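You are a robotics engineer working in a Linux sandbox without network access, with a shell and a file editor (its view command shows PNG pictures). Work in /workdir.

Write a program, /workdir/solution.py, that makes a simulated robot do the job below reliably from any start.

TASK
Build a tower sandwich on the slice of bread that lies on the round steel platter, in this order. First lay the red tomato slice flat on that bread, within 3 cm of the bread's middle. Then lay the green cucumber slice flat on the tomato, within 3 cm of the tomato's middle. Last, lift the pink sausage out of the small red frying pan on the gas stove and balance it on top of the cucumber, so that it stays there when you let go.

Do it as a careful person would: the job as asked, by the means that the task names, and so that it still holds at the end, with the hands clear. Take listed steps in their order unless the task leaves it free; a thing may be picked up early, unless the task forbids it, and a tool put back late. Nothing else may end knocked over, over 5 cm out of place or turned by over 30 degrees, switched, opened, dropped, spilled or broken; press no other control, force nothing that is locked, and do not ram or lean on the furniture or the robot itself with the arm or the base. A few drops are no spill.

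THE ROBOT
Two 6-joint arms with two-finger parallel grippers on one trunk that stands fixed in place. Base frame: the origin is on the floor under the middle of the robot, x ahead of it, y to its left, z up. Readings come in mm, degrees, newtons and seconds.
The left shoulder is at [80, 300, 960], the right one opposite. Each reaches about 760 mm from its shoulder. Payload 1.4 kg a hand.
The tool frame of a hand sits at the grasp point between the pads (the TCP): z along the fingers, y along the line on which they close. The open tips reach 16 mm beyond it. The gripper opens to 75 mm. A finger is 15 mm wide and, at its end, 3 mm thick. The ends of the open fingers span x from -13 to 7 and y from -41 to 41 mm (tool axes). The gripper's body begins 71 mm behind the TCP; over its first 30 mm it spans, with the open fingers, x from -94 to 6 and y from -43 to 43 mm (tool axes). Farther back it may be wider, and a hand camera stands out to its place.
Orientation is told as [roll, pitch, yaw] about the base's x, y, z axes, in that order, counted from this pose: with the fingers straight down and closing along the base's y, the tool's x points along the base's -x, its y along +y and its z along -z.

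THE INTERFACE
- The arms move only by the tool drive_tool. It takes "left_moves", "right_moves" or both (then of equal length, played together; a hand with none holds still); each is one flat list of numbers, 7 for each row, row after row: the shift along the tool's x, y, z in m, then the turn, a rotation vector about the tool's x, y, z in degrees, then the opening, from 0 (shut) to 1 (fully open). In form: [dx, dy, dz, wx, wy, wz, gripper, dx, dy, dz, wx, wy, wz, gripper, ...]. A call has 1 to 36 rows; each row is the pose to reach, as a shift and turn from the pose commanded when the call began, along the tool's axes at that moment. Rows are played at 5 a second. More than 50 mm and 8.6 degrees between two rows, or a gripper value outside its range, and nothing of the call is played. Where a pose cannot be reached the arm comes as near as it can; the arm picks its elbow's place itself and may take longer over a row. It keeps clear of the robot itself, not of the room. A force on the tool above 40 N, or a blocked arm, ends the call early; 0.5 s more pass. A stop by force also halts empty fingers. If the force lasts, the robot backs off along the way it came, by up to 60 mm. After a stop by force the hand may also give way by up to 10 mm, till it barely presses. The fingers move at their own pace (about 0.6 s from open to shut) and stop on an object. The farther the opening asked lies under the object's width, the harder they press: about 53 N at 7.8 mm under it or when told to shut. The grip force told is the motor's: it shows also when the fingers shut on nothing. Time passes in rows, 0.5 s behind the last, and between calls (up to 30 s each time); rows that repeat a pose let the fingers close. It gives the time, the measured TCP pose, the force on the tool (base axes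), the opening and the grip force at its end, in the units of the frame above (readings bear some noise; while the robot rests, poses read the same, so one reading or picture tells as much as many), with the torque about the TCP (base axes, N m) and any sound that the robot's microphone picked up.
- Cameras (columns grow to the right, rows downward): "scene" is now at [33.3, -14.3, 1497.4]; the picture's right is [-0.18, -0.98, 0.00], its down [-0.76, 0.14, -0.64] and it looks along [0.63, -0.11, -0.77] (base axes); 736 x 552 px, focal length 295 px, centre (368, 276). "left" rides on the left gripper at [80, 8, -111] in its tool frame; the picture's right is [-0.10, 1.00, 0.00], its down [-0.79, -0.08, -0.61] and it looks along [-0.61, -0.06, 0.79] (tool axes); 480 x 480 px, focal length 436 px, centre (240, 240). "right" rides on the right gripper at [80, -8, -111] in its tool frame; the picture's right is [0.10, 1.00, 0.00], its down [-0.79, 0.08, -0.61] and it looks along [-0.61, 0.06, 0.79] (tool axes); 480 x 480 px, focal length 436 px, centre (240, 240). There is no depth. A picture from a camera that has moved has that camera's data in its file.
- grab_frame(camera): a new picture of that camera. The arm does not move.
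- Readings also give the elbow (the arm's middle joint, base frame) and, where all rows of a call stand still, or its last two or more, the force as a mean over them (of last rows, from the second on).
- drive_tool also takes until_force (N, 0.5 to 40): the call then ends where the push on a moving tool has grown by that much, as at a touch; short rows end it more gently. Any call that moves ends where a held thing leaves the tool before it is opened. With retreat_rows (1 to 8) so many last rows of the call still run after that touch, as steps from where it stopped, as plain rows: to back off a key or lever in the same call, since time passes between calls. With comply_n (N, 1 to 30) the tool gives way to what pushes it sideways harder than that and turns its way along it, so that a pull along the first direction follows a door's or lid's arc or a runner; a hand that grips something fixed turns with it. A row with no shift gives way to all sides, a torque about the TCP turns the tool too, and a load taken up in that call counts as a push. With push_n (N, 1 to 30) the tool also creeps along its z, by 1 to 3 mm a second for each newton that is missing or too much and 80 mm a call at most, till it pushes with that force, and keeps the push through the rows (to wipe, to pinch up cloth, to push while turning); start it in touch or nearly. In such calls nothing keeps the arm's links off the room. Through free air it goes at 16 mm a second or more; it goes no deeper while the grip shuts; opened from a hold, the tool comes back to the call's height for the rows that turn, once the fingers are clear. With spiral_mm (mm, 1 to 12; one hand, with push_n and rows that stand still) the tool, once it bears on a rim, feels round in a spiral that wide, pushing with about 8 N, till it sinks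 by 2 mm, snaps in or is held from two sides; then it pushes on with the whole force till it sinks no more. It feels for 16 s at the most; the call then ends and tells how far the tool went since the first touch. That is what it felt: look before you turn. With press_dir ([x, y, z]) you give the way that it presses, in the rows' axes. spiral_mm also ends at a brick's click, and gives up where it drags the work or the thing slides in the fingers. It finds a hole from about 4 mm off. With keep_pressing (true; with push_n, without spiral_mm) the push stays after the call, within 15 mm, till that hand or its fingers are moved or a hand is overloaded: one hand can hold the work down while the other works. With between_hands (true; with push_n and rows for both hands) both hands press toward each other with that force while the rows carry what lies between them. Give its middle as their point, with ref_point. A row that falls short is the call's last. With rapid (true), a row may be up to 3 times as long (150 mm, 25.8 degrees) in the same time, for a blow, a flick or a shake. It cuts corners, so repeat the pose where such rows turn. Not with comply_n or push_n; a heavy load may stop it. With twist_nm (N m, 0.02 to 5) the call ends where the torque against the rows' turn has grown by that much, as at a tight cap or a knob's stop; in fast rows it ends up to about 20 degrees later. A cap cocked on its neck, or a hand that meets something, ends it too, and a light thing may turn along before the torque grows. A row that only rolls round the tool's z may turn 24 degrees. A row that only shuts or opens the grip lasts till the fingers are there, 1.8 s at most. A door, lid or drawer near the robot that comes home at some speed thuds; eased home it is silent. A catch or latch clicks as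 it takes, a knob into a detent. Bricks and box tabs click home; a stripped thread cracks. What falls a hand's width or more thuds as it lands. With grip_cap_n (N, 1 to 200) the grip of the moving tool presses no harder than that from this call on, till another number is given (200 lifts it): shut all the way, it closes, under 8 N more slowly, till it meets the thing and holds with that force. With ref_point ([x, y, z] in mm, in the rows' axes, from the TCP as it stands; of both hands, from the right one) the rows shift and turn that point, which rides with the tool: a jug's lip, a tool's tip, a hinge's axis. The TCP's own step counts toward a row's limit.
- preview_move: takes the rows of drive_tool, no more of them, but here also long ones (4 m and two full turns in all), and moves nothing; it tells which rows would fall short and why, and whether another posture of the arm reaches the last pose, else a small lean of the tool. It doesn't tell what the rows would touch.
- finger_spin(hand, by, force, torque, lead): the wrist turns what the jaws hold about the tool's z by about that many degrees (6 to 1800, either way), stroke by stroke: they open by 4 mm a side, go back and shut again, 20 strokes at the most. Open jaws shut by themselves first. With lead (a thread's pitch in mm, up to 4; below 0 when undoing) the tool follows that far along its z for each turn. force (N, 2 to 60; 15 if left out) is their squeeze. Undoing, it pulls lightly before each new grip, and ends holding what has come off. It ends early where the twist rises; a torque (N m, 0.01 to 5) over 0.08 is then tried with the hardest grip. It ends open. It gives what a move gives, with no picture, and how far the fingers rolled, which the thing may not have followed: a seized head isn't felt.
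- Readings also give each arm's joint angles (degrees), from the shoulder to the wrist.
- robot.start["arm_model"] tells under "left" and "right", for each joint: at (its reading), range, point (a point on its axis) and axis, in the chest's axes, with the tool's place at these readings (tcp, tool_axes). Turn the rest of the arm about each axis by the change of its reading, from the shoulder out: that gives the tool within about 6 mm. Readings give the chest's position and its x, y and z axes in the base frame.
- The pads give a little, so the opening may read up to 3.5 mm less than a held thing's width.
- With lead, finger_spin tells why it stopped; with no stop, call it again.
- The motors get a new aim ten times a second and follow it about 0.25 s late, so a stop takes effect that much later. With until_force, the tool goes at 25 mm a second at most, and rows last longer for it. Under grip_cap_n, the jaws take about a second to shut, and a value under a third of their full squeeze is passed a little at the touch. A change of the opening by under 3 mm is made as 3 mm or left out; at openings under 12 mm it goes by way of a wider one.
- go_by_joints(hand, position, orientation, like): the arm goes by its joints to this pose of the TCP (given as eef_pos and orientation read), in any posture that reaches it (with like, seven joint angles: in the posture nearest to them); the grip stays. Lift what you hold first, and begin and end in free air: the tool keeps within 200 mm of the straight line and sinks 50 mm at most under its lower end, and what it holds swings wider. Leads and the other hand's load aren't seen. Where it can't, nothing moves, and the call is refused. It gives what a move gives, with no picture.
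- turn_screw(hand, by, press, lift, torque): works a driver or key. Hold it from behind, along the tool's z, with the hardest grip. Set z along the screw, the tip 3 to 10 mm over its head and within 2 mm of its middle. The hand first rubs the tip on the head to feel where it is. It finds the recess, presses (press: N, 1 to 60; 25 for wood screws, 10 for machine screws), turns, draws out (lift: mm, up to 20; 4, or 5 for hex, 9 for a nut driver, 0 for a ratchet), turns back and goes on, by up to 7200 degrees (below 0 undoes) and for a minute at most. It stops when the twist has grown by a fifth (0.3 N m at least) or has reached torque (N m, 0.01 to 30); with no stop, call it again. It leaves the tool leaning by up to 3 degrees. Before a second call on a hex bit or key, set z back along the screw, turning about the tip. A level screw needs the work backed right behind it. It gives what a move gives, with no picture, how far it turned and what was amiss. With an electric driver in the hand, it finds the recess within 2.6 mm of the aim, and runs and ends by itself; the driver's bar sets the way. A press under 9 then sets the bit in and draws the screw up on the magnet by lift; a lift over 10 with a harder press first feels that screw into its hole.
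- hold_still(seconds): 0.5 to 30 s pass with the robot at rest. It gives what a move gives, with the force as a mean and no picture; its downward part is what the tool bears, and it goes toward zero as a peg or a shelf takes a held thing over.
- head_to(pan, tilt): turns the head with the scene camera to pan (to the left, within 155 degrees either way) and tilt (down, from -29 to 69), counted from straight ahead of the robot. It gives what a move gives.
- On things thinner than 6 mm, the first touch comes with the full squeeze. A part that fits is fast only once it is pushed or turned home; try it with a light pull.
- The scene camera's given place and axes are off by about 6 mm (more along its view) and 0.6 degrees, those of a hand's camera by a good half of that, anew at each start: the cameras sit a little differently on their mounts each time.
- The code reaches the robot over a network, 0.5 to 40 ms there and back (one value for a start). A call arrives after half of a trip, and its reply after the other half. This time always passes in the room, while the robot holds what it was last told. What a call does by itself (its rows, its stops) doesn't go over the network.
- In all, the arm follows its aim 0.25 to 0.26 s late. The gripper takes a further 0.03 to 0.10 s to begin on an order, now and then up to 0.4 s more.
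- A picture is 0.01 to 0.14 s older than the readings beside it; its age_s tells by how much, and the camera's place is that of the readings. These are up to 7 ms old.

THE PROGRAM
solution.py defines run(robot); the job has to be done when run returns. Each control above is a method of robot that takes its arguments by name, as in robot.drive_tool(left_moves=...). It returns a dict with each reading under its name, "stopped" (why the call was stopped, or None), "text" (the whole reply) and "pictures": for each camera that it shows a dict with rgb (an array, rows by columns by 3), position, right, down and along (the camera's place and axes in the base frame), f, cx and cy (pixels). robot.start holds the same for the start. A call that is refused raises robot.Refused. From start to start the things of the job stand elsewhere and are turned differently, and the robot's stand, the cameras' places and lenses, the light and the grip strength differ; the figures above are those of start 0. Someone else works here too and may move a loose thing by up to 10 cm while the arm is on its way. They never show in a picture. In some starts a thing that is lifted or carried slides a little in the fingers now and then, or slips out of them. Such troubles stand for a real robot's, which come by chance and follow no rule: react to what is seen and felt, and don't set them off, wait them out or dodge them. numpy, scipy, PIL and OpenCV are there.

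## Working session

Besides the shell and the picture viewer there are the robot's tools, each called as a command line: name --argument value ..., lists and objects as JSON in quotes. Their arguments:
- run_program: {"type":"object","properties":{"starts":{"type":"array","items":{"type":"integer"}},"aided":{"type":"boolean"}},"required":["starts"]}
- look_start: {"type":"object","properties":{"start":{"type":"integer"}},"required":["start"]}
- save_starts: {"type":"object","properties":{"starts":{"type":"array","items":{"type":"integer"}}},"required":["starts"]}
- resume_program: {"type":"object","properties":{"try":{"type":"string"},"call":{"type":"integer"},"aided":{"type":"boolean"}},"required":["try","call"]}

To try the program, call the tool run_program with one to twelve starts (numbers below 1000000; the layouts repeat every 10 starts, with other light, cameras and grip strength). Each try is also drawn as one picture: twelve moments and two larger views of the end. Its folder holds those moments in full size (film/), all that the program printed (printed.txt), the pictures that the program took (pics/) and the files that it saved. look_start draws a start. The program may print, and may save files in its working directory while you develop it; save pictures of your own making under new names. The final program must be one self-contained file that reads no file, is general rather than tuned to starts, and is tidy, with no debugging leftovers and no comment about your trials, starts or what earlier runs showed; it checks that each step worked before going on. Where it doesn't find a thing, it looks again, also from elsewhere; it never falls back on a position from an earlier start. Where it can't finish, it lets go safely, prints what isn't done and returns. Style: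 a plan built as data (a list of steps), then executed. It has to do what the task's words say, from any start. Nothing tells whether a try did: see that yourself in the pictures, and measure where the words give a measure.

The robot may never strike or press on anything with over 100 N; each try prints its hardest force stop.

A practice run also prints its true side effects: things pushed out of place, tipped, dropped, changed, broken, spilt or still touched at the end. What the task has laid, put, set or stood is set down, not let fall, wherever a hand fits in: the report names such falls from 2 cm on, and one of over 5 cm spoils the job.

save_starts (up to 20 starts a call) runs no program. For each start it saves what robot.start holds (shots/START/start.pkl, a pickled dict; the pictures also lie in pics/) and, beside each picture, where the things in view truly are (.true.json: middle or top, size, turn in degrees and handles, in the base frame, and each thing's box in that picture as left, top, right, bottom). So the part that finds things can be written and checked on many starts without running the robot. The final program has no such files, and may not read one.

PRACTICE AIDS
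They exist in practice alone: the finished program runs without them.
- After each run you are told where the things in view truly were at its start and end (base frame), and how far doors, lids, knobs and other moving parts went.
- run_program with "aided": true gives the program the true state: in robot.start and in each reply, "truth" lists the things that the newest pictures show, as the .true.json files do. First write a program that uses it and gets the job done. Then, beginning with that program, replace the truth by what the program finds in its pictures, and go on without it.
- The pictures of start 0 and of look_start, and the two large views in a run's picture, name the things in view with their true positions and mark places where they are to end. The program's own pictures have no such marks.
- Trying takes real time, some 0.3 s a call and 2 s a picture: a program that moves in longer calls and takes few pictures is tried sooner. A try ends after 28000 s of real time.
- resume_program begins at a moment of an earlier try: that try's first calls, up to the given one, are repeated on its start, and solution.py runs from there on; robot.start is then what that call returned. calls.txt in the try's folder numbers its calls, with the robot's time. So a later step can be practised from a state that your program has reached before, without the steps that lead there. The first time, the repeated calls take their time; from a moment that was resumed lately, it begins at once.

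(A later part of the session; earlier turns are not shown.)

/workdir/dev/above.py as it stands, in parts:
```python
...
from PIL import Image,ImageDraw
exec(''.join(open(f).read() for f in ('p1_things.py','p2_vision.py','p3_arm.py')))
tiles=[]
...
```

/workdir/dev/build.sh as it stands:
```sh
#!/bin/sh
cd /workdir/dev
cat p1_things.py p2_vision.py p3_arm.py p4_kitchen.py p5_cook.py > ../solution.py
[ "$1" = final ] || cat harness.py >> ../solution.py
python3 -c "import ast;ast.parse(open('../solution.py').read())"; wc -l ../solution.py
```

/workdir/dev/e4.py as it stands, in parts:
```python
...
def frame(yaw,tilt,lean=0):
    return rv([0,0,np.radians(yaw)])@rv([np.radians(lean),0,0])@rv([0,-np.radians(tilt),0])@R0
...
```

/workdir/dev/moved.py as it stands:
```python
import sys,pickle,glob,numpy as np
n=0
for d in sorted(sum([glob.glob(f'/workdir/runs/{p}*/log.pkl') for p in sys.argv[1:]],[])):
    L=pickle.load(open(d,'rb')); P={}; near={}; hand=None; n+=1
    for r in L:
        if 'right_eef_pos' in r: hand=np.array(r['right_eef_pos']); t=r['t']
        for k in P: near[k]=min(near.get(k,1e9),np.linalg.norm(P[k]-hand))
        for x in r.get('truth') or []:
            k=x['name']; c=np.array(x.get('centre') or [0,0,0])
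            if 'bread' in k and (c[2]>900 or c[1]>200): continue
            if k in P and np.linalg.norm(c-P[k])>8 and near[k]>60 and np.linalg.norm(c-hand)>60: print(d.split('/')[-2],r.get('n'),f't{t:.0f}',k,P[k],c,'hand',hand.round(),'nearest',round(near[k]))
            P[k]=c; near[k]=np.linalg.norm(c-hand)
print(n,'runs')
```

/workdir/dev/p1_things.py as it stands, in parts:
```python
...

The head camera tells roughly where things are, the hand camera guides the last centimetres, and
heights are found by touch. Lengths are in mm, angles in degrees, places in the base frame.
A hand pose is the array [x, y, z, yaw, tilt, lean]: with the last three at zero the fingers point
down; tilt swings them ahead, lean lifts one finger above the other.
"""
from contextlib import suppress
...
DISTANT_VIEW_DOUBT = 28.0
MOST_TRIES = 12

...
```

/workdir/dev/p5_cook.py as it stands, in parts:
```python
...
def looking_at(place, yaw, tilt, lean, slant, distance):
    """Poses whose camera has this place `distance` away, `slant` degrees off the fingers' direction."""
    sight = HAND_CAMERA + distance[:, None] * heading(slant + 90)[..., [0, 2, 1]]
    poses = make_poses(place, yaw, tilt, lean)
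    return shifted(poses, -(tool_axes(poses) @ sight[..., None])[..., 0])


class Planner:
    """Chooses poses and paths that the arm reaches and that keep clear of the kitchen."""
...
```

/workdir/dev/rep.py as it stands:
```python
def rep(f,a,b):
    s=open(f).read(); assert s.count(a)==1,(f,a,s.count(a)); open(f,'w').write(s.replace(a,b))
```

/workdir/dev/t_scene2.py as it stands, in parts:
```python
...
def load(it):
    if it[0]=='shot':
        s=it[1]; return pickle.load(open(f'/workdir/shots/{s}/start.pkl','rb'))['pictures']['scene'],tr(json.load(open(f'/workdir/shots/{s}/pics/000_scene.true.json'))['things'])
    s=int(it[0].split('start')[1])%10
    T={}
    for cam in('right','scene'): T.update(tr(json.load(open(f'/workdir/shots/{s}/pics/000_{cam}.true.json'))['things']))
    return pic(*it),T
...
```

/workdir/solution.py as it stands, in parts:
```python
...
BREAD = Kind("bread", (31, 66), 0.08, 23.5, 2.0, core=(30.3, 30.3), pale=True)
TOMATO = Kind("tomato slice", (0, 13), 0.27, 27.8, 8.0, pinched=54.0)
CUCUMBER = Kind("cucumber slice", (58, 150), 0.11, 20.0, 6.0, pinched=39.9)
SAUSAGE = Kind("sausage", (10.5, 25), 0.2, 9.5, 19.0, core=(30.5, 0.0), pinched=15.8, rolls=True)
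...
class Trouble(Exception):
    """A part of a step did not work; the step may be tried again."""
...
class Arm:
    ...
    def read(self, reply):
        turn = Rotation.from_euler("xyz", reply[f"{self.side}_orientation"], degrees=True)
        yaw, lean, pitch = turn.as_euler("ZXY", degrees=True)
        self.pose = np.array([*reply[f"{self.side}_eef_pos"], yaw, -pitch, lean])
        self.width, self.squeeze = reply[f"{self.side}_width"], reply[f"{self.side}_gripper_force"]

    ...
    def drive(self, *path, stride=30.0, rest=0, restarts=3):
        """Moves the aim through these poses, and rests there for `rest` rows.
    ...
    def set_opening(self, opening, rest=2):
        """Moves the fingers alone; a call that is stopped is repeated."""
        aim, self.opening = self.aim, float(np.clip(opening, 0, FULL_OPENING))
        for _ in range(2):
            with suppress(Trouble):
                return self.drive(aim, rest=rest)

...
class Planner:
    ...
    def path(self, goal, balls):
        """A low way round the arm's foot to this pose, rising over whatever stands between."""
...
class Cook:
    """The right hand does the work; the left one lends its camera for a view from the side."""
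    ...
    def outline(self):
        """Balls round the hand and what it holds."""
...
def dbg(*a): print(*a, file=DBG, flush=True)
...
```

```bash
cd /workdir/dev; python moved.py 0 2>&1 | grep -v "steel dish" | grep -v "^040" | cut -c1-200 | awk '{k=$1" "$4$5$6; if(c[k]++<2) print}' | tail -40
```

```text
004_start13 None t10 sausage [ 639. -349.  905.] [ 644. -343.  903.] hand [ 305. -392.  906.] nearest 322
004_start8 None t16 sausage [ 588. -298.  903.] [ 578. -304.  903.] hand [ 275. -195.  856.] nearest 333
004_start8 None t16 red frying pan [ 501. -270.  920.] [ 513. -240.  920.] hand [ 275. -195.  856.] nearest 246
004_start8 None t20 sausage [ 576. -305.  903.] [ 563. -310.  907.] hand [ 266. -184.  835.] nearest 325
004_start8 None t25 sausage [ 561. -309.  903.] [ 510. -314.  900.] hand [ 301. -115.  886.] nearest 325
004_start8 None t25 red frying pan [ 513. -237.  920.] [ 506. -233.  912.] hand [ 301. -115.  886.] nearest 247
004_start8 None t26 sausage [ 510. -314.  900.] [ 477. -316.  888.] hand [ 314. -102.  848.] nearest 289
004_start8 None t28 sausage [ 477. -316.  888.] [ 451. -321.  889.] hand [ 286. -132.  961.] nearest 273
007_start2 385 t502 steel platter [368. -27. 825.] [367. -36. 825.] hand [386. -94. 846.] nearest 73
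008_start2 138 t188 slice of tomato [367. -25. 834.] [370.  -8. 834.] hand [448.  37. 853.] nearest 87
008_start2 138 t188 slice of bread [368. -26. 824.] [371.  -9. 824.] hand [448.  37. 853.] nearest 91
008_start2 138 t188 sausage [376. -26. 849.] [381. -12. 848.] hand [448.  37. 853.] nearest 79
008_start2 138 t188 steel platter [368. -25. 825.] [372.  -8. 825.] hand [448.  37. 853.] nearest 90
008_start2 145 t198 sausage [380. -10. 848.] [385. -20. 847.] hand [441.  27. 841.] nearest 72
009_start4 225 t341 red frying pan [ 652. -270.  920.] [ 644. -278.  906.] hand [ 509. -270.  842.] nearest 163
009_start4 230 t350 red frying pan [ 646. -280.  913.] [ 650. -279.  920.] hand [ 294. -291. 1020.] nearest 152
020_start9 149 t188 sausage [378. -48. 847.] [402. -90. 832.] hand [341. -51. 919.] nearest 79
021_start5 323 t457 slice of tomato [372. -44. 835.] [366. -52. 834.] hand [308. -57. 856.] nearest 63
021_start5 323 t457 slice of bread [377. -47. 825.] [371. -54. 824.] hand [308. -57. 856.] nearest 71
021_start5 323 t457 steel platter [400. -34. 826.] [393. -39. 825.] hand [308. -57. 856.] nearest 93
021_start5 331 t472 slice of tomato [373. -53. 834.] [387. -51. 835.] hand [305. -64. 857.] nearest 70
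021_start5 331 t472 slice of bread [375. -55. 824.] [389. -53. 824.] hand [305. -64. 857.] nearest 76
022_start114 153 t193 sausage [489. -27. 839.] [493. -34. 837.] hand [441. -15. 920.] nearest 95
022_start114 154 t196 sausage [493. -34. 837.] [497. -42. 831.] hand [434.   4. 930.] nearest 100
022_start115 71 t97 steel platter [461. -36. 853.] [464. -32. 846.] hand [ 458. -102.  844.] nearest 67
022_start115 76 t104 slice of bread [466. -33. 844.] [473. -27. 824.] hand [ 439. -106.  864.] nearest 69
022_start115 76 t104 steel platter [464. -29. 846.] [472. -23. 825.] hand [ 439. -106.  864.] nearest 73
039_start411 194 t253 sausage [469. -37. 853.] [463. -91. 828.] hand [414. -64. 903.] nearest 73
103 runs
```

```bash
cd /workdir/dev; cat > faults.py <<'E'

# ======== fault injection (development only)
import os, re as _re
def _start_no():
    m = _re.search(r'start(\d+)', os.getcwd())
    if m: return int(m[1])
    f = '/tmp/fault_counter'; n = int(open(f).read()) if os.path.exists(f) else 0
    open(f, 'w').write(str(n + 1)); return list(FAULTS)[n % len(FAULTS)]
FAULTS = @FAULTS@
_no = _start_no(); FAULT = list(FAULTS.get(_no, [])); print('FAULT', _no, FAULT, os.getcwd())
KK = {'tom': TOMATO, 'cuc': CUCUMBER, 'sau': SAUSAGE, 'bre': BREAD}
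_travel = Cook.travel
def _ftravel(s, goal):
    for f in FAULT:
        if f[0] == 'drop' and s.load and s.load.kind is KK[f[1]]:
            FAULT.remove(f); a = s.arm; path = s.planner.path(goal, s.outline()); lag = a.aim - a.pose
            a.drive(*[p + lag for p in path[1:int(f[2] * len(path)) + 1]], rest=1)
            o = a.opening; a.set_opening(o + 16); a.set_opening(o); dbg('DROPPED', a.pose, TRUTH[KK[f[1]]])
            raise Trouble('fake: the held thing left the tool')
    return _travel(s, goal)
Cook.travel = _ftravel
_survey = Cook.survey
def _fsurvey(s, step):
    _survey(s, step)
    for f in list(FAULT):
        if f[0] == 'move' and KK[f[1]] in (step.thing, step.base):
            FAULT.remove(f); d = np.array([*f[2], 0.]); s.things[KK[f[1]]].middle = s.things[KK[f[1]]].middle + d; dbg('FAKE MOVE', f)
            if f[1] == 'bre': s.kitchen.platter = s.kitchen.platter + d
Cook.survey = _fsurvey
E
cat > mkf.sh <<'E'
#!/bin/bash
cd /workdir/dev; ./build.sh; rm -f /tmp/fault_counter; python - "$1" <<'P'
import sys; open('/workdir/solution.py','a').write(open('faults.py').read().replace('@FAULTS@',sys.argv[1]))
P
E
chmod +x mkf.sh; ./mkf.sh "{460:[('drop','tom',0.35),('drop','sau',0.3)],462:[('drop','tom',0.7),('move','cuc',(60,-70))],464:[('drop','cuc',0.5),('drop','sau',0.55)],466:[('drop','cuc',0.8),('move','tom',(-70,70))],468:[('move','bre',(-60,60)),('drop','sau',0.75)],469:[('drop','tom',0.88),('move','sau',(-50,60))]}"
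```

```text
1359 ../solution.py
```

run_program --starts '[460,462,464,466,468,469]' --aided true

```text
start 460: the program ran to its end; ended at 529 s after 383 calls; force stops 0; side effects: none; picture: runs/044_start460/film.png
truly, at the start (base frame, mm): slice of tomato middle [410.0, -439.0, 804.0], turned 165.0 degrees; slice of bread middle [468.0, -27.0, 824.0]; slice of cucumber middle [420.0, -220.0, 817.0], turned 180.0 degrees; sausage middle [738.0, -348.0, 903.0]; steel platter middle [468.0, -25.0, 825.0], turned 180.0 degrees; jug lid middle [452.0, -680.0, 980.0], turned 180.0 degrees; chopping board middle [463.0, -88.0, 807.0], turned 180.0 degrees; drink jug middle [452.0, -680.0, 883.0], turned 180.0 degrees; drip tray middle [629.0, 46.0, 915.0], turned 180.0 degrees; left press dial middle [611.0, 150.0, 864.0], turned to 0.0 degrees (shut 0.0, open 240.0); right press dial middle [611.0, -115.0, 864.0], turned to 0.0 degrees (shut 0.0, open 240.0); stove knob middle [604.0, -575.0, 846.0], turned to 0.0 degrees (shut 0.0, open 150.0); cartridge lever middle [605.0, -507.0, 828.0], slid to 30.0 (shut 0.0, open 30.0)
truly, at the end (base frame, mm): slice of tomato middle [465.0, -20.0, 834.0], turned -43.0 degrees; slice of bread middle [468.0, -27.0, 824.0]; slice of cucumber middle [460.0, -21.0, 841.0], turned 174.0 degrees; sausage middle [462.0, -18.0, 855.0]; jug lid middle [452.0, -680.0, 980.0], turned 180.0 degrees; drink jug middle [452.0, -680.0, 883.0], turned 180.0 degrees
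truly, parts that move: left press dial turns from 0 (shut) to 240 (open) degrees: 0 at the start, 0 to 0 on the way, 0 at the end; right press dial turns from 0 (shut) to 240 (open) degrees: 0 at the start, 0 to 0 on the way, 0 at the end; stove knob turns from 0 (shut) to 150 (open) degrees: 0 at the start, 0 to 0 on the way, 0 at the end; cartridge lever slides from 0 (shut) to 30 (open) mm: 30 at the start, 30 to 30 on the way, 30 at the end; left press lid turns from 0 (shut) to 42 (open) degrees: 17.5 at the start, 17.5 to 17.5 on the way, 17.5 at the end; right press lid turns from 0 (shut) to 42 (open) degrees: 20.5 at the start, 20.5 to 20.5 on the way, 20.5 at the end; cartridge cover turns from 0 (shut) to 92 (open) degrees: -0 at the start, -0 to -0 on the way, -0 at the end
FAULT 460 [('drop', 'tom', 0.35), ('drop', 'sau', 0.3)] /workdir/runs/044_start460
Trouble with the tomato slice: fake: the held thing left the tool.
Trouble with the tomato slice: the fingers did not close on the tomato slice.
The tomato slice lies on the bread.
The cucumber slice lies on the tomato slice.
Trouble with the sausage: fake: the held thing left the tool.
Trouble with the sausage: the sausage slipped out of the hand.
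Trouble with the sausage: the fingers met nothing where they should have touched down.
Trouble with the sausage: the arm has no clear way to its goal.
Trouble with the sausage: the sausage slipped out of the hand.
The sausage lies on the cucumber slice.

start 462: the program ran to its end; ended at 269 s after 199 calls; force stops 0; side effects: none; picture: runs/044_start462/film.png
truly, at the start (base frame, mm): slice of tomato middle [363.0, -488.0, 804.0], turned 42.0 degrees; slice of bread middle [368.0, -27.0, 824.0]; slice of cucumber middle [320.0, -220.0, 817.0], turned 180.0 degrees; sausage middle [638.0, -348.0, 903.0]; steel platter middle [368.0, -25.0, 825.0], turned 180.0 degrees; chopping board middle [363.0, -88.0, 807.0], turned 180.0 degrees; right press dial middle [511.0, -115.0, 864.0], turned to 0.0 degrees (shut 0.0, open 240.0); drip tray middle [529.0, 46.0, 915.0], turned 180.0 degrees; left press dial middle [511.0, 150.0, 864.0], turned to 0.0 degrees (shut 0.0, open 240.0); red frying pan middle [551.0, -320.0, 920.0], turned 174.0 degrees; cartridge lever middle [505.0, -507.0, 828.0], slid to 30.0 (shut 0.0, open 30.0); gas stove middle [651.0, -429.0, 844.0], turned 180.0 degrees; stove knob middle [504.0, -575.0, 846.0], turned to 0.0 degrees (shut 0.0, open 150.0); right press lid middle [720.0, -78.0, 1058.0], turned to 20.5 degrees (shut 0.0, open 42.0)
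truly, at the end (base frame, mm): slice of tomato middle [368.0, -25.0, 834.0], turned -139.0 degrees; slice of bread middle [368.0, -27.0, 824.0]; slice of cucumber middle [370.0, -21.0, 841.0], turned 159.0 degrees; sausage middle [366.0, -17.0, 855.0]; jug lid middle [352.0, -680.0, 980.0], turned 180.0 degrees; drink jug middle [352.0, -680.0, 883.0], turned 180.0 degrees; right counter drawer middle [404.0, 647.0, 676.0], slid to 0.0 (shut 0.0, open 380.0)
truly, parts that move: right press dial turns from 0 (shut) to 240 (open) degrees: 0 at the start, 0 to 0 on the way, 0 at the end; left press dial turns from 0 (shut) to 240 (open) degrees: 0 at the start, 0 to 0 on the way, 0 at the end; cartridge lever slides from 0 (shut) to 30 (open) mm: 30 at the start, 30 to 30 on the way, 30 at the end; stove knob turns from 0 (shut) to 150 (open) degrees: 0 at the start, 0 to 0 on the way, 0 at the end; right press lid turns from 0 (shut) to 42 (open) degrees: 20.5 at the start, 20.5 to 20.5 on the way, 20.5 at the end; right counter drawer slides from 0 (shut) to 380 (open) mm: 0 at the start, 0 to 0 on the way, 0 at the end; left press lid turns from 0 (shut) to 42 (open) degrees: 17.5 at the start, 17.5 to 17.5 on the way, 17.5 at the end; cartridge cover turns from 0 (shut) to 92 (open) degrees: -0 at the start, -0 to -0 on the way, -0 at the end
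FAULT 462 [('drop', 'tom', 0.7), ('move', 'cuc', (60, -70))] /workdir/runs/044_start462
Trouble with the tomato slice: fake: the held thing left the tool.
The tomato slice lies on the bread.
The cucumber slice lies on the tomato slice.
The sausage lies on the cucumber slice.

start 464: the program ran to its end; ended at 510 s after 360 calls; force stops 0; side effects: none; picture: runs/044_start464/film.png
truly, at the start (base frame, mm): slice of tomato middle [491.0, -456.0, 804.0], turned -46.0 degrees; slice of bread middle [468.0, 23.0, 824.0]; slice of cucumber middle [420.0, -170.0, 817.0], turned 180.0 degrees; steel platter middle [468.0, 25.0, 825.0], turned 180.0 degrees; chopping board middle [463.0, -38.0, 807.0], turned 180.0 degrees; right press dial middle [611.0, -65.0, 864.0], turned to 0.0 degrees (shut 0.0, open 240.0); drip tray middle [629.0, 96.0, 915.0], turned 180.0 degrees; red frying pan middle [651.0, -270.0, 920.0], turned 174.0 degrees
truly, at the end (base frame, mm): slice of tomato middle [460.0, 23.0, 834.0], turned 2.0 degrees; slice of bread middle [460.0, 24.0, 824.0]; slice of cucumber middle [456.0, 21.0, 841.0], turned 82.0 degrees; sausage middle [453.0, 23.0, 855.0]; jug lid middle [452.0, -630.0, 980.0], turned 180.0 degrees; drink jug middle [452.0, -630.0, 883.0], turned 180.0 degrees
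truly, parts that move: right press dial turns from 0 (shut) to 240 (open) degrees: 0 at the start, 0 to 0 on the way, 0 at the end; left press dial turns from 0 (shut) to 240 (open) degrees: 0 at the start, 0 to 0 on the way, 0 at the end; left press lid turns from 0 (shut) to 42 (open) degrees: 17.5 at the start, 17.5 to 17.5 on the way, 17.5 at the end; cartridge lever slides from 0 (shut) to 30 (open) mm: 30 at the start, 30 to 30 on the way, 30 at the end; stove knob turns from 0 (shut) to 150 (open) degrees: 0 at the start, 0 to 0 on the way, 0 at the end; cartridge cover turns from 0 (shut) to 92 (open) degrees: -0 at the start, -0 to -0 on the way, -0 at the end; griddle dial turns from 0 (shut) to 240 (open) degrees: 0 at the start, 0 to 0 on the way, 0 at the end; right press lid turns from 0 (shut) to 42 (open) degrees: 20.5 at the start, 20.5 to 20.5 on the way, 20.5 at the end
FAULT 464 [('drop', 'cuc', 0.5), ('drop', 'sau', 0.55)] /workdir/runs/044_start464
The tomato slice lies on the bread.
Trouble with the cucumber slice: fake: the held thing left the tool.
Trouble with the cucumber slice: the fingers did not close on the cucumber slice.
Trouble with the cucumber slice: the fingers did not close on the cucumber slice.
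Trouble with the cucumber slice: the fingers did not close on the cucumber slice.
The cucumber slice lies on the tomato slice.
Trouble with the sausage: fake: the held thing left the tool.
The sausage lies on the cucumber slice.

start 466: the program ran to its end; ended at 280 s after 202 calls; force stops 0; side effects: none; picture: runs/044_start466/film.png
truly, at the start (base frame, mm): slice of tomato middle [381.0, -441.0, 804.0], turned -97.0 degrees; slice of bread middle [418.0, 23.0, 824.0]; slice of cucumber middle [370.0, -170.0, 817.0], turned 180.0 degrees; sausage middle [688.0, -298.0, 903.0]; jug lid middle [402.0, -630.0, 980.0], turned 180.0 degrees; steel platter middle [418.0, 25.0, 825.0], turned 180.0 degrees; chopping board middle [413.0, -38.0, 807.0], turned 180.0 degrees; drink jug middle [402.0, -630.0, 883.0], turned 180.0 degrees; drip tray middle [579.0, 96.0, 915.0], turned 180.0 degrees; right press dial middle [561.0, -65.0, 864.0], turned to 0.0 degrees (shut 0.0, open 240.0); stove knob middle [554.0, -525.0, 846.0], turned to 0.0 degrees (shut 0.0, open 150.0); griddle dial middle [503.0, -745.0, 925.0], turned to 0.0 degrees (shut 0.0, open 240.0); cartridge lever middle [555.0, -457.0, 828.0], slid to 30.0 (shut 0.0, open 30.0); steel dish middle [407.0, -805.0, 825.0], turned -160.0 degrees; milk pan middle [535.0, -710.0, 1077.0], turned -176.0 degrees; steel dish middle [408.0, -805.0, 816.0], turned 180.0 degrees
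truly, at the end (base frame, mm): slice of tomato middle [416.0, 21.0, 834.0], turned -32.0 degrees; slice of bread middle [418.0, 24.0, 824.0]; slice of cucumber middle [408.0, 19.0, 841.0], turned -170.0 degrees; sausage middle [406.0, 25.0, 855.0]; jug lid middle [402.0, -630.0, 980.0], turned 180.0 degrees; drink jug middle [402.0, -630.0, 883.0], turned 180.0 degrees
truly, parts that move: right press dial turns from 0 (shut) to 240 (open) degrees: 0 at the start, 0 to 0 on the way, 0 at the end; stove knob turns from 0 (shut) to 150 (open) degrees: 0 at the start, 0 to 0 on the way, 0 at the end; griddle dial turns from 0 (shut) to 240 (open) degrees: 0 at the start, 0 to 0 on the way, 0 at the end; cartridge lever slides from 0 (shut) to 30 (open) mm: 30 at the start, 30 to 30 on the way, 30 at the end; left press dial turns from 0 (shut) to 240 (open) degrees: 0 at the start, 0 to 0 on the way, 0 at the end; left press lid turns from 0 (shut) to 42 (open) degrees: 17.5 at the start, 17.5 to 17.5 on the way, 17.5 at the end; right press lid turns from 0 (shut) to 42 (open) degrees: 20.5 at the start, 20.5 to 20.5 on the way, 20.5 at the end; cartridge cover turns from 0 (shut) to 92 (open) degrees: -0 at the start, -0 to -0 on the way, -0 at the end
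FAULT 466 [('drop', 'cuc', 0.8), ('move', 'tom', (-70, 70))] /workdir/runs/044_start466
The tomato slice lies on the bread.
Trouble with the cucumber slice: fake: the held thing left the tool.
The cucumber slice lies on the tomato slice.
The sausage lies on the cucumber slice.

start 468: the program ran to its end; ended at 421 s after 331 calls; force stops 0; side effects: none; picture: runs/044_start468/film.png
truly, at the start (base frame, mm): slice of tomato middle [224.0, -364.0, 804.0], turned 73.0 degrees; slice of bread middle [318.0, 23.0, 824.0]; slice of cucumber middle [270.0, -170.0, 817.0], turned 180.0 degrees; sausage middle [588.0, -298.0, 903.0]; left press dial middle [461.0, 200.0, 864.0], turned to 0.0 degrees (shut 0.0, open 240.0); chopping board middle [313.0, -38.0, 807.0], turned 180.0 degrees; right press dial middle [461.0, -65.0, 864.0], turned to 0.0 degrees (shut 0.0, open 240.0); drip tray middle [479.0, 96.0, 915.0], turned 180.0 degrees; slice of bread middle [568.0, 163.0, 1004.0]; slice of bread middle [569.0, 164.0, 991.0]; slice of bread middle [569.0, 163.0, 979.0]; slice of bread middle [570.0, 163.0, 966.0]; steel platter middle [318.0, 25.0, 825.0], turned 180.0 degrees; red frying pan middle [501.0, -270.0, 920.0], turned 174.0 degrees; left press lid middle [667.0, 216.0, 1051.0], turned to 17.5 degrees (shut 0.0, open 42.0); gas stove middle [601.0, -379.0, 844.0], turned 180.0 degrees
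truly, at the end (base frame, mm): slice of tomato middle [317.0, 2.0, 834.0], turned -156.0 degrees; slice of bread middle [316.0, 9.0, 825.0]; slice of cucumber middle [316.0, 16.0, 841.0], turned -173.0 degrees; sausage middle [311.0, 16.0, 854.0]; jug lid middle [302.0, -630.0, 980.0], turned 180.0 degrees; drink jug middle [302.0, -630.0, 883.0], turned 180.0 degrees; griddle dial middle [403.0, -745.0, 925.0], turned to 0.0 degrees (shut 0.0, open 240.0); stove knob middle [454.0, -525.0, 846.0], turned to 0.0 degrees (shut 0.0, open 150.0); steel dish middle [307.0, -805.0, 825.0], turned -160.0 degrees; steel dish middle [308.0, -805.0, 816.0], turned 180.0 degrees; slice of bread middle [512.0, 587.0, 810.0]; cartridge lever middle [455.0, -457.0, 828.0], slid to 30.0 (shut 0.0, open 30.0); milk pan middle [435.0, -710.0, 1077.0], turned -176.0 degrees
truly, parts that move: left press dial turns from 0 (shut) to 240 (open) degrees: 0 at the start, 0 to 0 on the way, 0 at the end; right press dial turns from 0 (shut) to 240 (open) degrees: 0 at the start, 0 to 0 on the way, 0 at the end; left press lid turns from 0 (shut) to 42 (open) degrees: 17.5 at the start, 17.5 to 17.5 on the way, 17.5 at the end; stove knob turns from 0 (shut) to 150 (open) degrees: 0 at the start, 0 to 0 on the way, 0 at the end; right press lid turns from 0 (shut) to 42 (open) degrees: 20.5 at the start, 20.5 to 20.5 on the way, 20.5 at the end; griddle dial turns from 0 (shut) to 240 (open) degrees: 0 at the start, 0 to 0 on the way, 0 at the end; cartridge lever slides from 0 (shut) to 30 (open) mm: 30 at the start, 30 to 30 on the way, 30 at the end; cartridge cover turns from 0 (shut) to 92 (open) degrees: -0 at the start, -0 to -0 on the way, -0 at the end
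FAULT 468 [('move', 'bre', (-60, 60)), ('drop', 'sau', 0.75)] /workdir/runs/044_start468
The tomato slice lies on the bread.
The cucumber slice lies on the tomato slice.
Trouble with the sausage: fake: the held thing left the tool.
Trouble with the sausage: the cucumber slice has left the tomato slice.
The cucumber slice lies on the tomato slice.
The sausage lies on the cucumber slice.

start 469: the program ran to its end; ended at 277 s after 197 calls; force stops 0; side effects: none; picture: runs/044_start469/film.png
truly, at the start (base frame, mm): slice of tomato middle [343.0, -414.0, 804.0], turned 128.0 degrees; slice of bread middle [368.0, -26.0, 824.0]; slice of cucumber middle [320.0, -220.0, 817.0], turned -180.0 degrees; sausage middle [638.0, -348.0, 903.0]; chopping board middle [363.0, -88.0, 807.0], turned -180.0 degrees; left press dial middle [511.0, 150.0, 864.0], turned to 0.0 degrees (shut 0.0, open 240.0); right press dial middle [511.0, -115.0, 864.0], turned to 0.0 degrees (shut 0.0, open 240.0); steel platter middle [368.0, -25.0, 825.0], turned -180.0 degrees; red frying pan middle [551.0, -320.0, 920.0], turned 174.0 degrees; drip tray middle [528.0, 46.0, 915.0], turned -180.0 degrees; slice of bread middle [617.0, 114.0, 1004.0]; slice of bread middle [619.0, 114.0, 991.0]; slice of bread middle [619.0, 113.0, 979.0]; slice of bread middle [619.0, 114.0, 966.0]; cartridge lever middle [505.0, -506.0, 828.0], slid to 30.0 (shut 0.0, open 30.0); slice of bread middle [561.0, 537.0, 810.0]
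truly, at the end (base frame, mm): slice of tomato middle [366.0, -22.0, 834.0], turned -161.0 degrees; slice of bread middle [366.0, -23.0, 824.0]; slice of cucumber middle [365.0, -21.0, 841.0], turned 155.0 degrees; sausage middle [360.0, -18.0, 855.0]; jug lid middle [352.0, -680.0, 980.0], turned -180.0 degrees; drink jug middle [352.0, -680.0, 883.0], turned -180.0 degrees; right counter drawer middle [404.0, 647.0, 676.0], slid to 0.0 (shut 0.0, open 380.0)
truly, parts that move: left press dial turns from 0 (shut) to 240 (open) degrees: 0 at the start, 0 to 0 on the way, 0 at the end; right press dial turns from 0 (shut) to 240 (open) degrees: 0 at the start, 0 to 0 on the way, 0 at the end; cartridge lever slides from 0 (shut) to 30 (open) mm: 30 at the start, 30 to 30 on the way, 30 at the end; stove knob turns from 0 (shut) to 150 (open) degrees: 0 at the start, 0 to 0 on the way, 0 at the end; right counter drawer slides from 0 (shut) to 380 (open) mm: 0 at the start, 0 to 0 on the way, 0 at the end; cartridge cover turns from 0 (shut) to 92 (open) degrees: -0 at the start, -0 to -0 on the way, -0 at the end; left press lid turns from 0 (shut) to 42 (open) degrees: 17.5 at the start, 17.5 to 17.5 on the way, 17.5 at the end; right press lid turns from 0 (shut) to 42 (open) degrees: 20.5 at the start, 20.5 to 20.5 on the way, 20.5 at the end
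FAULT 469 [('drop', 'tom', 0.88), ('move', 'sau', (-50, 60))] /workdir/runs/044_start469
Trouble with the tomato slice: fake: the held thing left the tool.
The tomato slice lies on the bread.
The cucumber slice lies on the tomato slice.
The sausage lies on the cucumber slice.
```

```bash
cd /workdir/dev; for s in 460 464 468; do echo == $s; awk '/DROPPED/{p=1} p' ../runs/044_start$s/debug.txt | grep -E "DROPPED|^GRIP|^DOWN|PINCH|TROUBLE|^sight (sau|cuc|tom)|INSPECT" | grep -v "press 0.0" | sed "s/, 'bre': \[[^]]*\]//; s/\.0,/,/g; s/\.0\]/]/g; s/  */ /g" | cut -c1-175 | head -62; done
```

```text
== 460
DROPPED [ 391.7 -306.5 948.6 -1.1 15.3 -0.1] [ 389. -299. 814.]
sight tomato slice [ 386.8 -296. 810.9] y39 m0.69 err[-2.2 3. -3.1]
GRIP [ 383.5 -296.1 824.4 0.7 27. 0. ]
sight tomato slice [ 388.5 -295.8 808.9] y34 m0.97 err[-0.5 3.2 -5.1]
GRIP [ 385.3 -295.9 822.3 0.7 27. 0. ]
DOWN [ 385.4 -296.2 827.6 0.6 28. 0.2] off [ 0.1 -0.3 5.3] press 1.0 tip 810.1 {'tom': [389, -299, 814]}
PINCH tom False 47.8 0.1 moved [0. 0. 0.]
sight tomato slice [ 387. -296. 810.3] y15 m0.64 err[-2. 3. -3.7]
GRIP [ 387. -294.3 823.5 -89.3 15. 0. ]
sight tomato slice [ 390.4 -296.5 816.4] y-29 m1.00 err[1.4 2.5 2.4]
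GRIP [ 390.4 -294.8 829.7 -89.4 15. 0. ]
DOWN [ 392.5 -296.4 816.5 -89.7 15.8 0.8] off [ 2.1 -1.6 -13.2] press 1.0 tip 798.7 {'tom': [389, -299, 814]}
PINCH tom True 53.0 0.8 moved [ 1. -1. 0.]
sight tomato slice [459.6 -24.9 838.7] y4 m1.00 err[-5.4 -4.9 3.7]
INSPECT tomato slice True {'tom': [465, -20, 835]}
sight cucumber slice [ 416.4 -218.9 813.3] y2 m1.00 err[-3.6 1.1 -3.7]
GRIP [ 415.4 -219.8 827.5 42.8 12. 0. ]
sight cucumber slice [ 415.2 -220.3 816.4] y11 m1.00 err[-4.8 -0.3 -0.6]
GRIP [ 414.2 -221.2 830.5 42.6 12. 0. ]
DOWN [ 414.8 -220.8 830.1 42.8 12.3 -0.2] off [ 0.6 0.4 -0.4] press 1.0 tip 812.9 {'cuc': [420, -220, 817]}
PINCH cuc True 40.2 2.2 moved [-4. 4. 0.]
sight tomato slice [461.9 -26.7 837.8] y4 m0.91 err[-3.1 -6.7 2.8]
sight cucumber slice [464.9 -22.2 841.2] y12 m1.00 err[-0.1 -4.2 -0.8]
INSPECT cucumber slice True {'tom': [465, -20, 835], 'cuc': [465, -18, 842]}
sight sausage [ 736.1 -345. 894.8] y138 m1.00 err[-1.9 3. -8.2]
GRIP [ 730.2 -345. 911.1 -36.8 51. 16. ]
sight sausage [ 732.7 -344.9 898.3] y138 m1.00 err[-5.3 3.1 -4.7]
GRIP [ 726.8 -345. 912.8 -36.7 51. 16. ]
DOWN [ 733.1 -345.5 910.8 -36.9 52.7 17. ] off [ 6.3 -0.5 -2. ] press 1.0 tip 888.8 {'sau': [738, -348, 903]}
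PINCH sau True 15.4 1.8 moved [-2. -2. 0.]
DROPPED [ 569.9 -241.7 950.7 -18.1 49.4 15.2] [ 580. -244. 824.]
sight sausage [ 576.1 -244.5 818.2] y165 m1.00 err[-3.9 -0.5 -5.8]
GRIP [ 571.2 -241.6 829.5 -14.8 21. -8. ]
sight sausage [ 576. -242.1 825.5] y166 m0.97 err[-4. 1.9 1.5]
GRIP [ 571.1 -239.2 836.8 -14.1 21. -8. ]
DOWN [ 565.8 -237.5 849.2 -12.6 17.4 -9.7] off [-5.3 1.7 12.4] press 1.0 tip 827.8 {'sau': [580, -244, 824]}
PINCH sau True 16.0 1.0 moved [3. 0. 0.]
sight sausage [ 577.1 -242.9 824.1] y167 m0.97 err[-3.9 1.1 0.1]
GRIP [ 572.1 -240.1 835.4 -12.9 21. -8. ]
sight sausage [ 576.3 -237.7 830. ] y173 m0.86 err[-4.7 6.3 6. ]
GRIP [ 571.7 -235.1 841.2 -11.5 18. -8. ]
path TROUBLE the arm has no clear way to its goal
sight sausage [ 575.9 -242.6 824.9] y167 m0.97 err[-5.1 1.4 0.9]
GRIP [ 570.8 -239.3 836.3 -18. 24. -8. ]
sight sausage [ 576.7 -235.9 828. ] y-4 m0.86 err[-4.3 8.1 4. ]
GRIP [ 571.8 -233. 839.3 -14. 21. -8. ]
DOWN [ 566.9 -230.9 849.5 -12.1 17.7 -9.8] off [-4.9 2.1 10.2] press 1.0 tip 828.1 {'sau': [581, -244, 824]}
PINCH sau True 15.6 0.7 moved [1. 3. 0.]
sight sausage [ 578.5 -243.1 817.8] y165 m1.00 err[-2.5 -0.1 -6.2]
GRIP [ 574.7 -241.4 827.6 -4.7 48. -8. ]
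sight sausage [ 577.3 -243.8 819.1] y166 m0.97 err[-3.7 -0.8 -4.9]
GRIP [ 573.5 -242.1 828.9 -4.4 48. -8. ]
DOWN [ 578.6 -242.7 827.6 -4.7 50.5 -8. ] off [ 5.1 -0.6 -1.3] press 1.0 tip 808.6 {'sau': [581, -243, 824]}
PINCH sau True 15.6 2.6 moved [-1. 0. 0.]
sight tomato slice [461.5 -26.5 837.2] y-11 m1.00 err[-3.5 -6.5 3.2]
sight cucumber slice [459.9 -24.2 839.5] y-11 m0.76 err[-0.1 -3.2 -1.5]
sight sausage [458.9 -24.9 857.1] y28 m1.00 err[-3.1 -6.9 2.1]
INSPECT sausage True {'tom': [465, -20, 834], 'cuc': [460, -21, 841], 'sau': [462, -18, 855]}
== 464
DROPPED [452.5 -71.4 894.1 39.2 19.5 0.4] [466. -35. 839.]
sight cucumber slice [445.6 -53.4 828.6] y0 m0.61 err[-20.4 -18.4 -10.4]
GRIP [444.7 -55.3 843. 62.6 18. 0. ]
sight cucumber slice [460.3 -39.6 854.2] y4 m1.00 err[-5.7 -4.6 15.2]
GRIP [459.4 -41.5 868.6 63. 18. 0. ]
DOWN [459.9 -41.5 850.9 63. 18.7 -0.8] off [ 0.5 -0. 1.5] press 1.0 tip 833.0 {'tom': [468, 22, 835], 'cuc': [466, -35, 839]}
PINCH cuc False 34.0 0.1 moved [ 4. -1. 0.]
sight cucumber slice [453.6 -56.1 832.1] y39 m0.53 err[-16.4 -20.1 -6.9]
GRIP [453. -58.1 846.4 71.8 18. 0. ]
sight cucumber slice [467.4 -41.2 853.7] y-11 m1.00 err[-2.6 -5.2 14.7]
GRIP [466.8 -43.2 868. 72.4 18. 0. ]
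DOWN [467.5 -43. 851.4 72.3 19. -1.1] off [0.7 0.2 2. ] press 1.0 tip 833.3 {'tom': [468, 22, 835], 'cuc': [470, -36, 839]}
PINCH cuc False 34.0 0.1 moved [ 2. -1. 0.]
sight cucumber slice [462.7 -51.5 817.2] y24 m0.50 err[ -9.3 -14.5 -21.8]
GRIP [463.5 -53.5 831.6 111.7 18. 0. ]
sight cucumber slice [476.8 -38.6 850. ] y17 m0.90 err[ 4.8 -1.6 11. ]
GRIP [477.6 -40.5 864.3 112.1 18. 0. ]
PINCH cuc False 33.1 0.2 moved [ 1. 5. -1.]
sight cucumber slice [470. -30.6 843. ] y3 m0.89 err[-6. 3.4 12. ]
GRIP [470.8 -32.6 857.3 113.3 18. 0. ]
sight cucumber slice [478.3 -27.5 836.7] y8 m0.58 err[2.3 6.5 5.7]
GRIP [479.1 -29.4 851.1 113.1 18. 0. ]
PINCH cuc True 38.6 5.1 moved [5. 0. 4.]
sight tomato slice [454.9 26.1 846. ] y9 m1.00 err[-4.1 3.1 11. ]
sight cucumber slice [453.1 25.3 850.9] y-3 m0.94 err[-2.9 4.3 8.9]
INSPECT cucumber slice True {'tom': [459, 23, 835], 'cuc': [456, 21, 842]}
sight sausage [ 735.1 -295.7 918.4] y141 m1.00 err[-2.9 2.3 15.4]
GRIP [ 729.3 -293.3 918.9 -33.8 57. 8. ]
sight sausage [ 732.7 -290.9 919.2] y140 m1.00 err[-5.3 7.1 16.2]
GRIP [ 726.9 -288.4 919.3 -34.5 57. 8. ]
DOWN [ 727.6 -289. 918.6 -34.7 58.6 9. ] off [ 0.7 -0.6 -0.7] press 1.0 tip 900.5 {'sau': [738, -298, 903]}
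PINCH sau True 14.5 2.8 moved [0. 0. 1.]
DROPPED [ 498.9 -116.1 924.4 7. 57.1 8.4] [ 501. -118. 825.]
sight sausage [ 494.9 -117.3 838.9] y6 m1.00 err[-6.1 0.7 13.9]
GRIP [ 498.2 -117.9 849.7 16.3 9. 8. ]
sight sausage [ 497.5 -118.4 837.2] y6 m1.00 err[-3.5 -0.4 12.2]
GRIP [ 500.8 -119. 848. 15.9 9. 8. ]
DOWN [ 500.5 -117.9 835. 15.6 9.1 8.2] off [ -0.3 1.1 -13. ] press 1.0 tip 814.6 {'sau': [501, -118, 825]}
PINCH sau True 14.7 2.4 moved [ 0. -2. 0.]
sight tomato slice [444.6 25.9 832.8] y-4 m0.93 err[-15.4 2.9 -1.2]
sight cucumber slice [440.6 23.6 841.6] y-2 m0.90 err[-15.4 2.6 0.6]
sight sausage [427.8 22.1 865.7] y3 m1.00 err[-25.2 -0.9 10.7]
INSPECT sausage True {'tom': [460, 23, 834], 'cuc': [456, 21, 841], 'sau': [453, 23, 855]}
== 468
DROPPED [315. -74.5 914.1 34.1 21.3 8.1] [ 324. -105. 836.]
sight sausage [ 314.7 -101.2 853.2] y57 m1.00 err[-9.3 3.8 17.2]
GRIP [316.9 -97.9 859.7 56.9 0. 0. ]
sight sausage [318.6 -95.6 846.1] y63 m1.00 err[-5.4 9.4 10.1]
GRIP [320.7 -92.2 852.6 58. 0. 0. ]
DOWN [319. -95.9 833.8 58.8 -1.5 -0.5] off [ -1.7 -3.7 -18.8] press 1.0 tip 817.4 {'cuc': [300, -54, 833], 'sau': [328, -112, 827]}
PINCH sau True 14.6 2.9 moved [-2. 5. 1.]
sight cucumber slice [290.3 -30.8 839.5] y18 m1.00 err[-5.7 12.2 4.5]
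GRIP [290.3 -30.8 852.5 49.4 0. 0. ]
sight cucumber slice [287.9 -32. 837.7] y1 m1.00 err[-8.1 11. 2.7]
GRIP [287.9 -32. 850.7 49.6 0. 0. ]
DOWN [288.1 -33.5 846. 49.6 0.2 -0.6] off [ 0.2 -1.5 -4.7] press 1.0 tip 829.6 {'tom': [312, 2, 839], 'cuc': [297, -45, 835]}
PINCH cuc True 40.5 2.9 moved [ 4. -1. 0.]
sight tomato slice [313. 17.3 836.7] y-1 m0.80 err[-4. 15.3 1.7]
sight cucumber slice [307.8 26.2 850.2] y4 m1.00 err[-6.2 13.2 8.2]
INSPECT cucumber slice True {'tom': [317, 2, 835], 'cuc': [314, 13, 842], 'sau': [332, -118, 824]}
sight sausage [ 327.5 -110.1 832.3] y56 m1.00 err[-4.5 7.9 8.3]
GRIP [ 329.8 -106.8 838.8 55.9 0. 0. ]
sight sausage [ 328.3 -108.7 827.8] y57 m1.00 err[-3.7 9.3 3.8]
GRIP [ 330.5 -105.3 834.3 56.6 0. 0. ]
DOWN [ 330.2 -106.1 832.8 56.8 -0. -0.1] off [-0.3 -0.8 -1.5] press 1.0 tip 816.8 {'sau': [332, -118, 824]}
PINCH sau True 15.8 2.6 moved [ 1. -1. 0.]
sight tomato slice [311.3 14.3 838.1] y6 m0.77 err[-5.7 12.3 4.1]
sight cucumber slice [310.2 28.5 846.2] y5 m0.81 err[-5.8 12.5 5.2]
sight sausage [301.5 20.4 867.1] y53 m1.00 err[-9.5 4.4 13.1]
INSPECT sausage True {'tom': [317, 2, 834], 'cuc': [316, 16, 841], 'sau': [311, 16, 854]}
```

```bash
cd /workdir/dev; python - <<'E'
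from rep import rep
rep('p1_things.py','''The head camera tells roughly where things are, the hand camera guides the last centimetres, and
heights are found by touch. Lengths are in mm, angles in degrees, places in the base frame.
A hand pose is the array [x, y, z, yaw, tilt, lean]: with the last three at zero the fingers point
down; tilt swings them ahead, lean lifts one finger above the other.
''','''The head camera tells roughly where things are. The right hand's camera guides that hand to a thing,
and the fingertips find the surface under it by touch. Over the sandwich the two hand cameras, one
from above and one from the side, line the load up; it is let go without pressing, and then checked.

Lengths are in mm, angles in degrees, places in the base frame. A hand pose is the array
[x, y, z, yaw, tilt, lean]: with the last three at zero the fingers point down; tilt swings them
ahead, lean lifts one finger above the other.
''')
rep('p1_things.py','MOST_TRIES = 12','MOST_TRIES = 15')
E
cat > build.sh <<'E'
#!/bin/sh
cd /workdir/dev
python3 - "$1" <<'P'
import sys,ast
src='\n\n\n'.join(open(p).read().strip('\n') for p in('p1_things.py','p2_vision.py','p3_arm.py','p4_kitchen.py','p5_cook.py'))+'\n'
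if sys.argv[1]!='final': src+=open('harness.py').read()
ast.parse(src); open('../solution.py','w').write(src); print(src.count('\n'),'lines')
P
E
./build.sh final; awk 'length>120{print FILENAME": "FNR": "length}' ../solution.py; python -m pyflakes ../solution.py 2>&1 | head; python -m pycodestyle --max-line-length=120 ../solution.py 2>&1 | head
cat >> faults.py <<'E'
for f in FAULT:
    if f[0] == 'near':
        _d = f[1]
        def _side_view(s, place):
            return looking_at(place, np.array([-65.]), 41.0, 0.0, 21.0, np.array([_d]))[0]
        Planner.side_view = _side_view
E
./mkf.sh "{471:[('near',275.)],478:[('near',290.)],473:[('drop','sau',0.12),('drop','cuc',0.3)],475:[('drop','tom',0.55),('drop','sau',0.9)]}"
```

```text
1293 lines
python3.13: No module named pyflakes
python3.13: No module named pycodestyle
1364 lines
```

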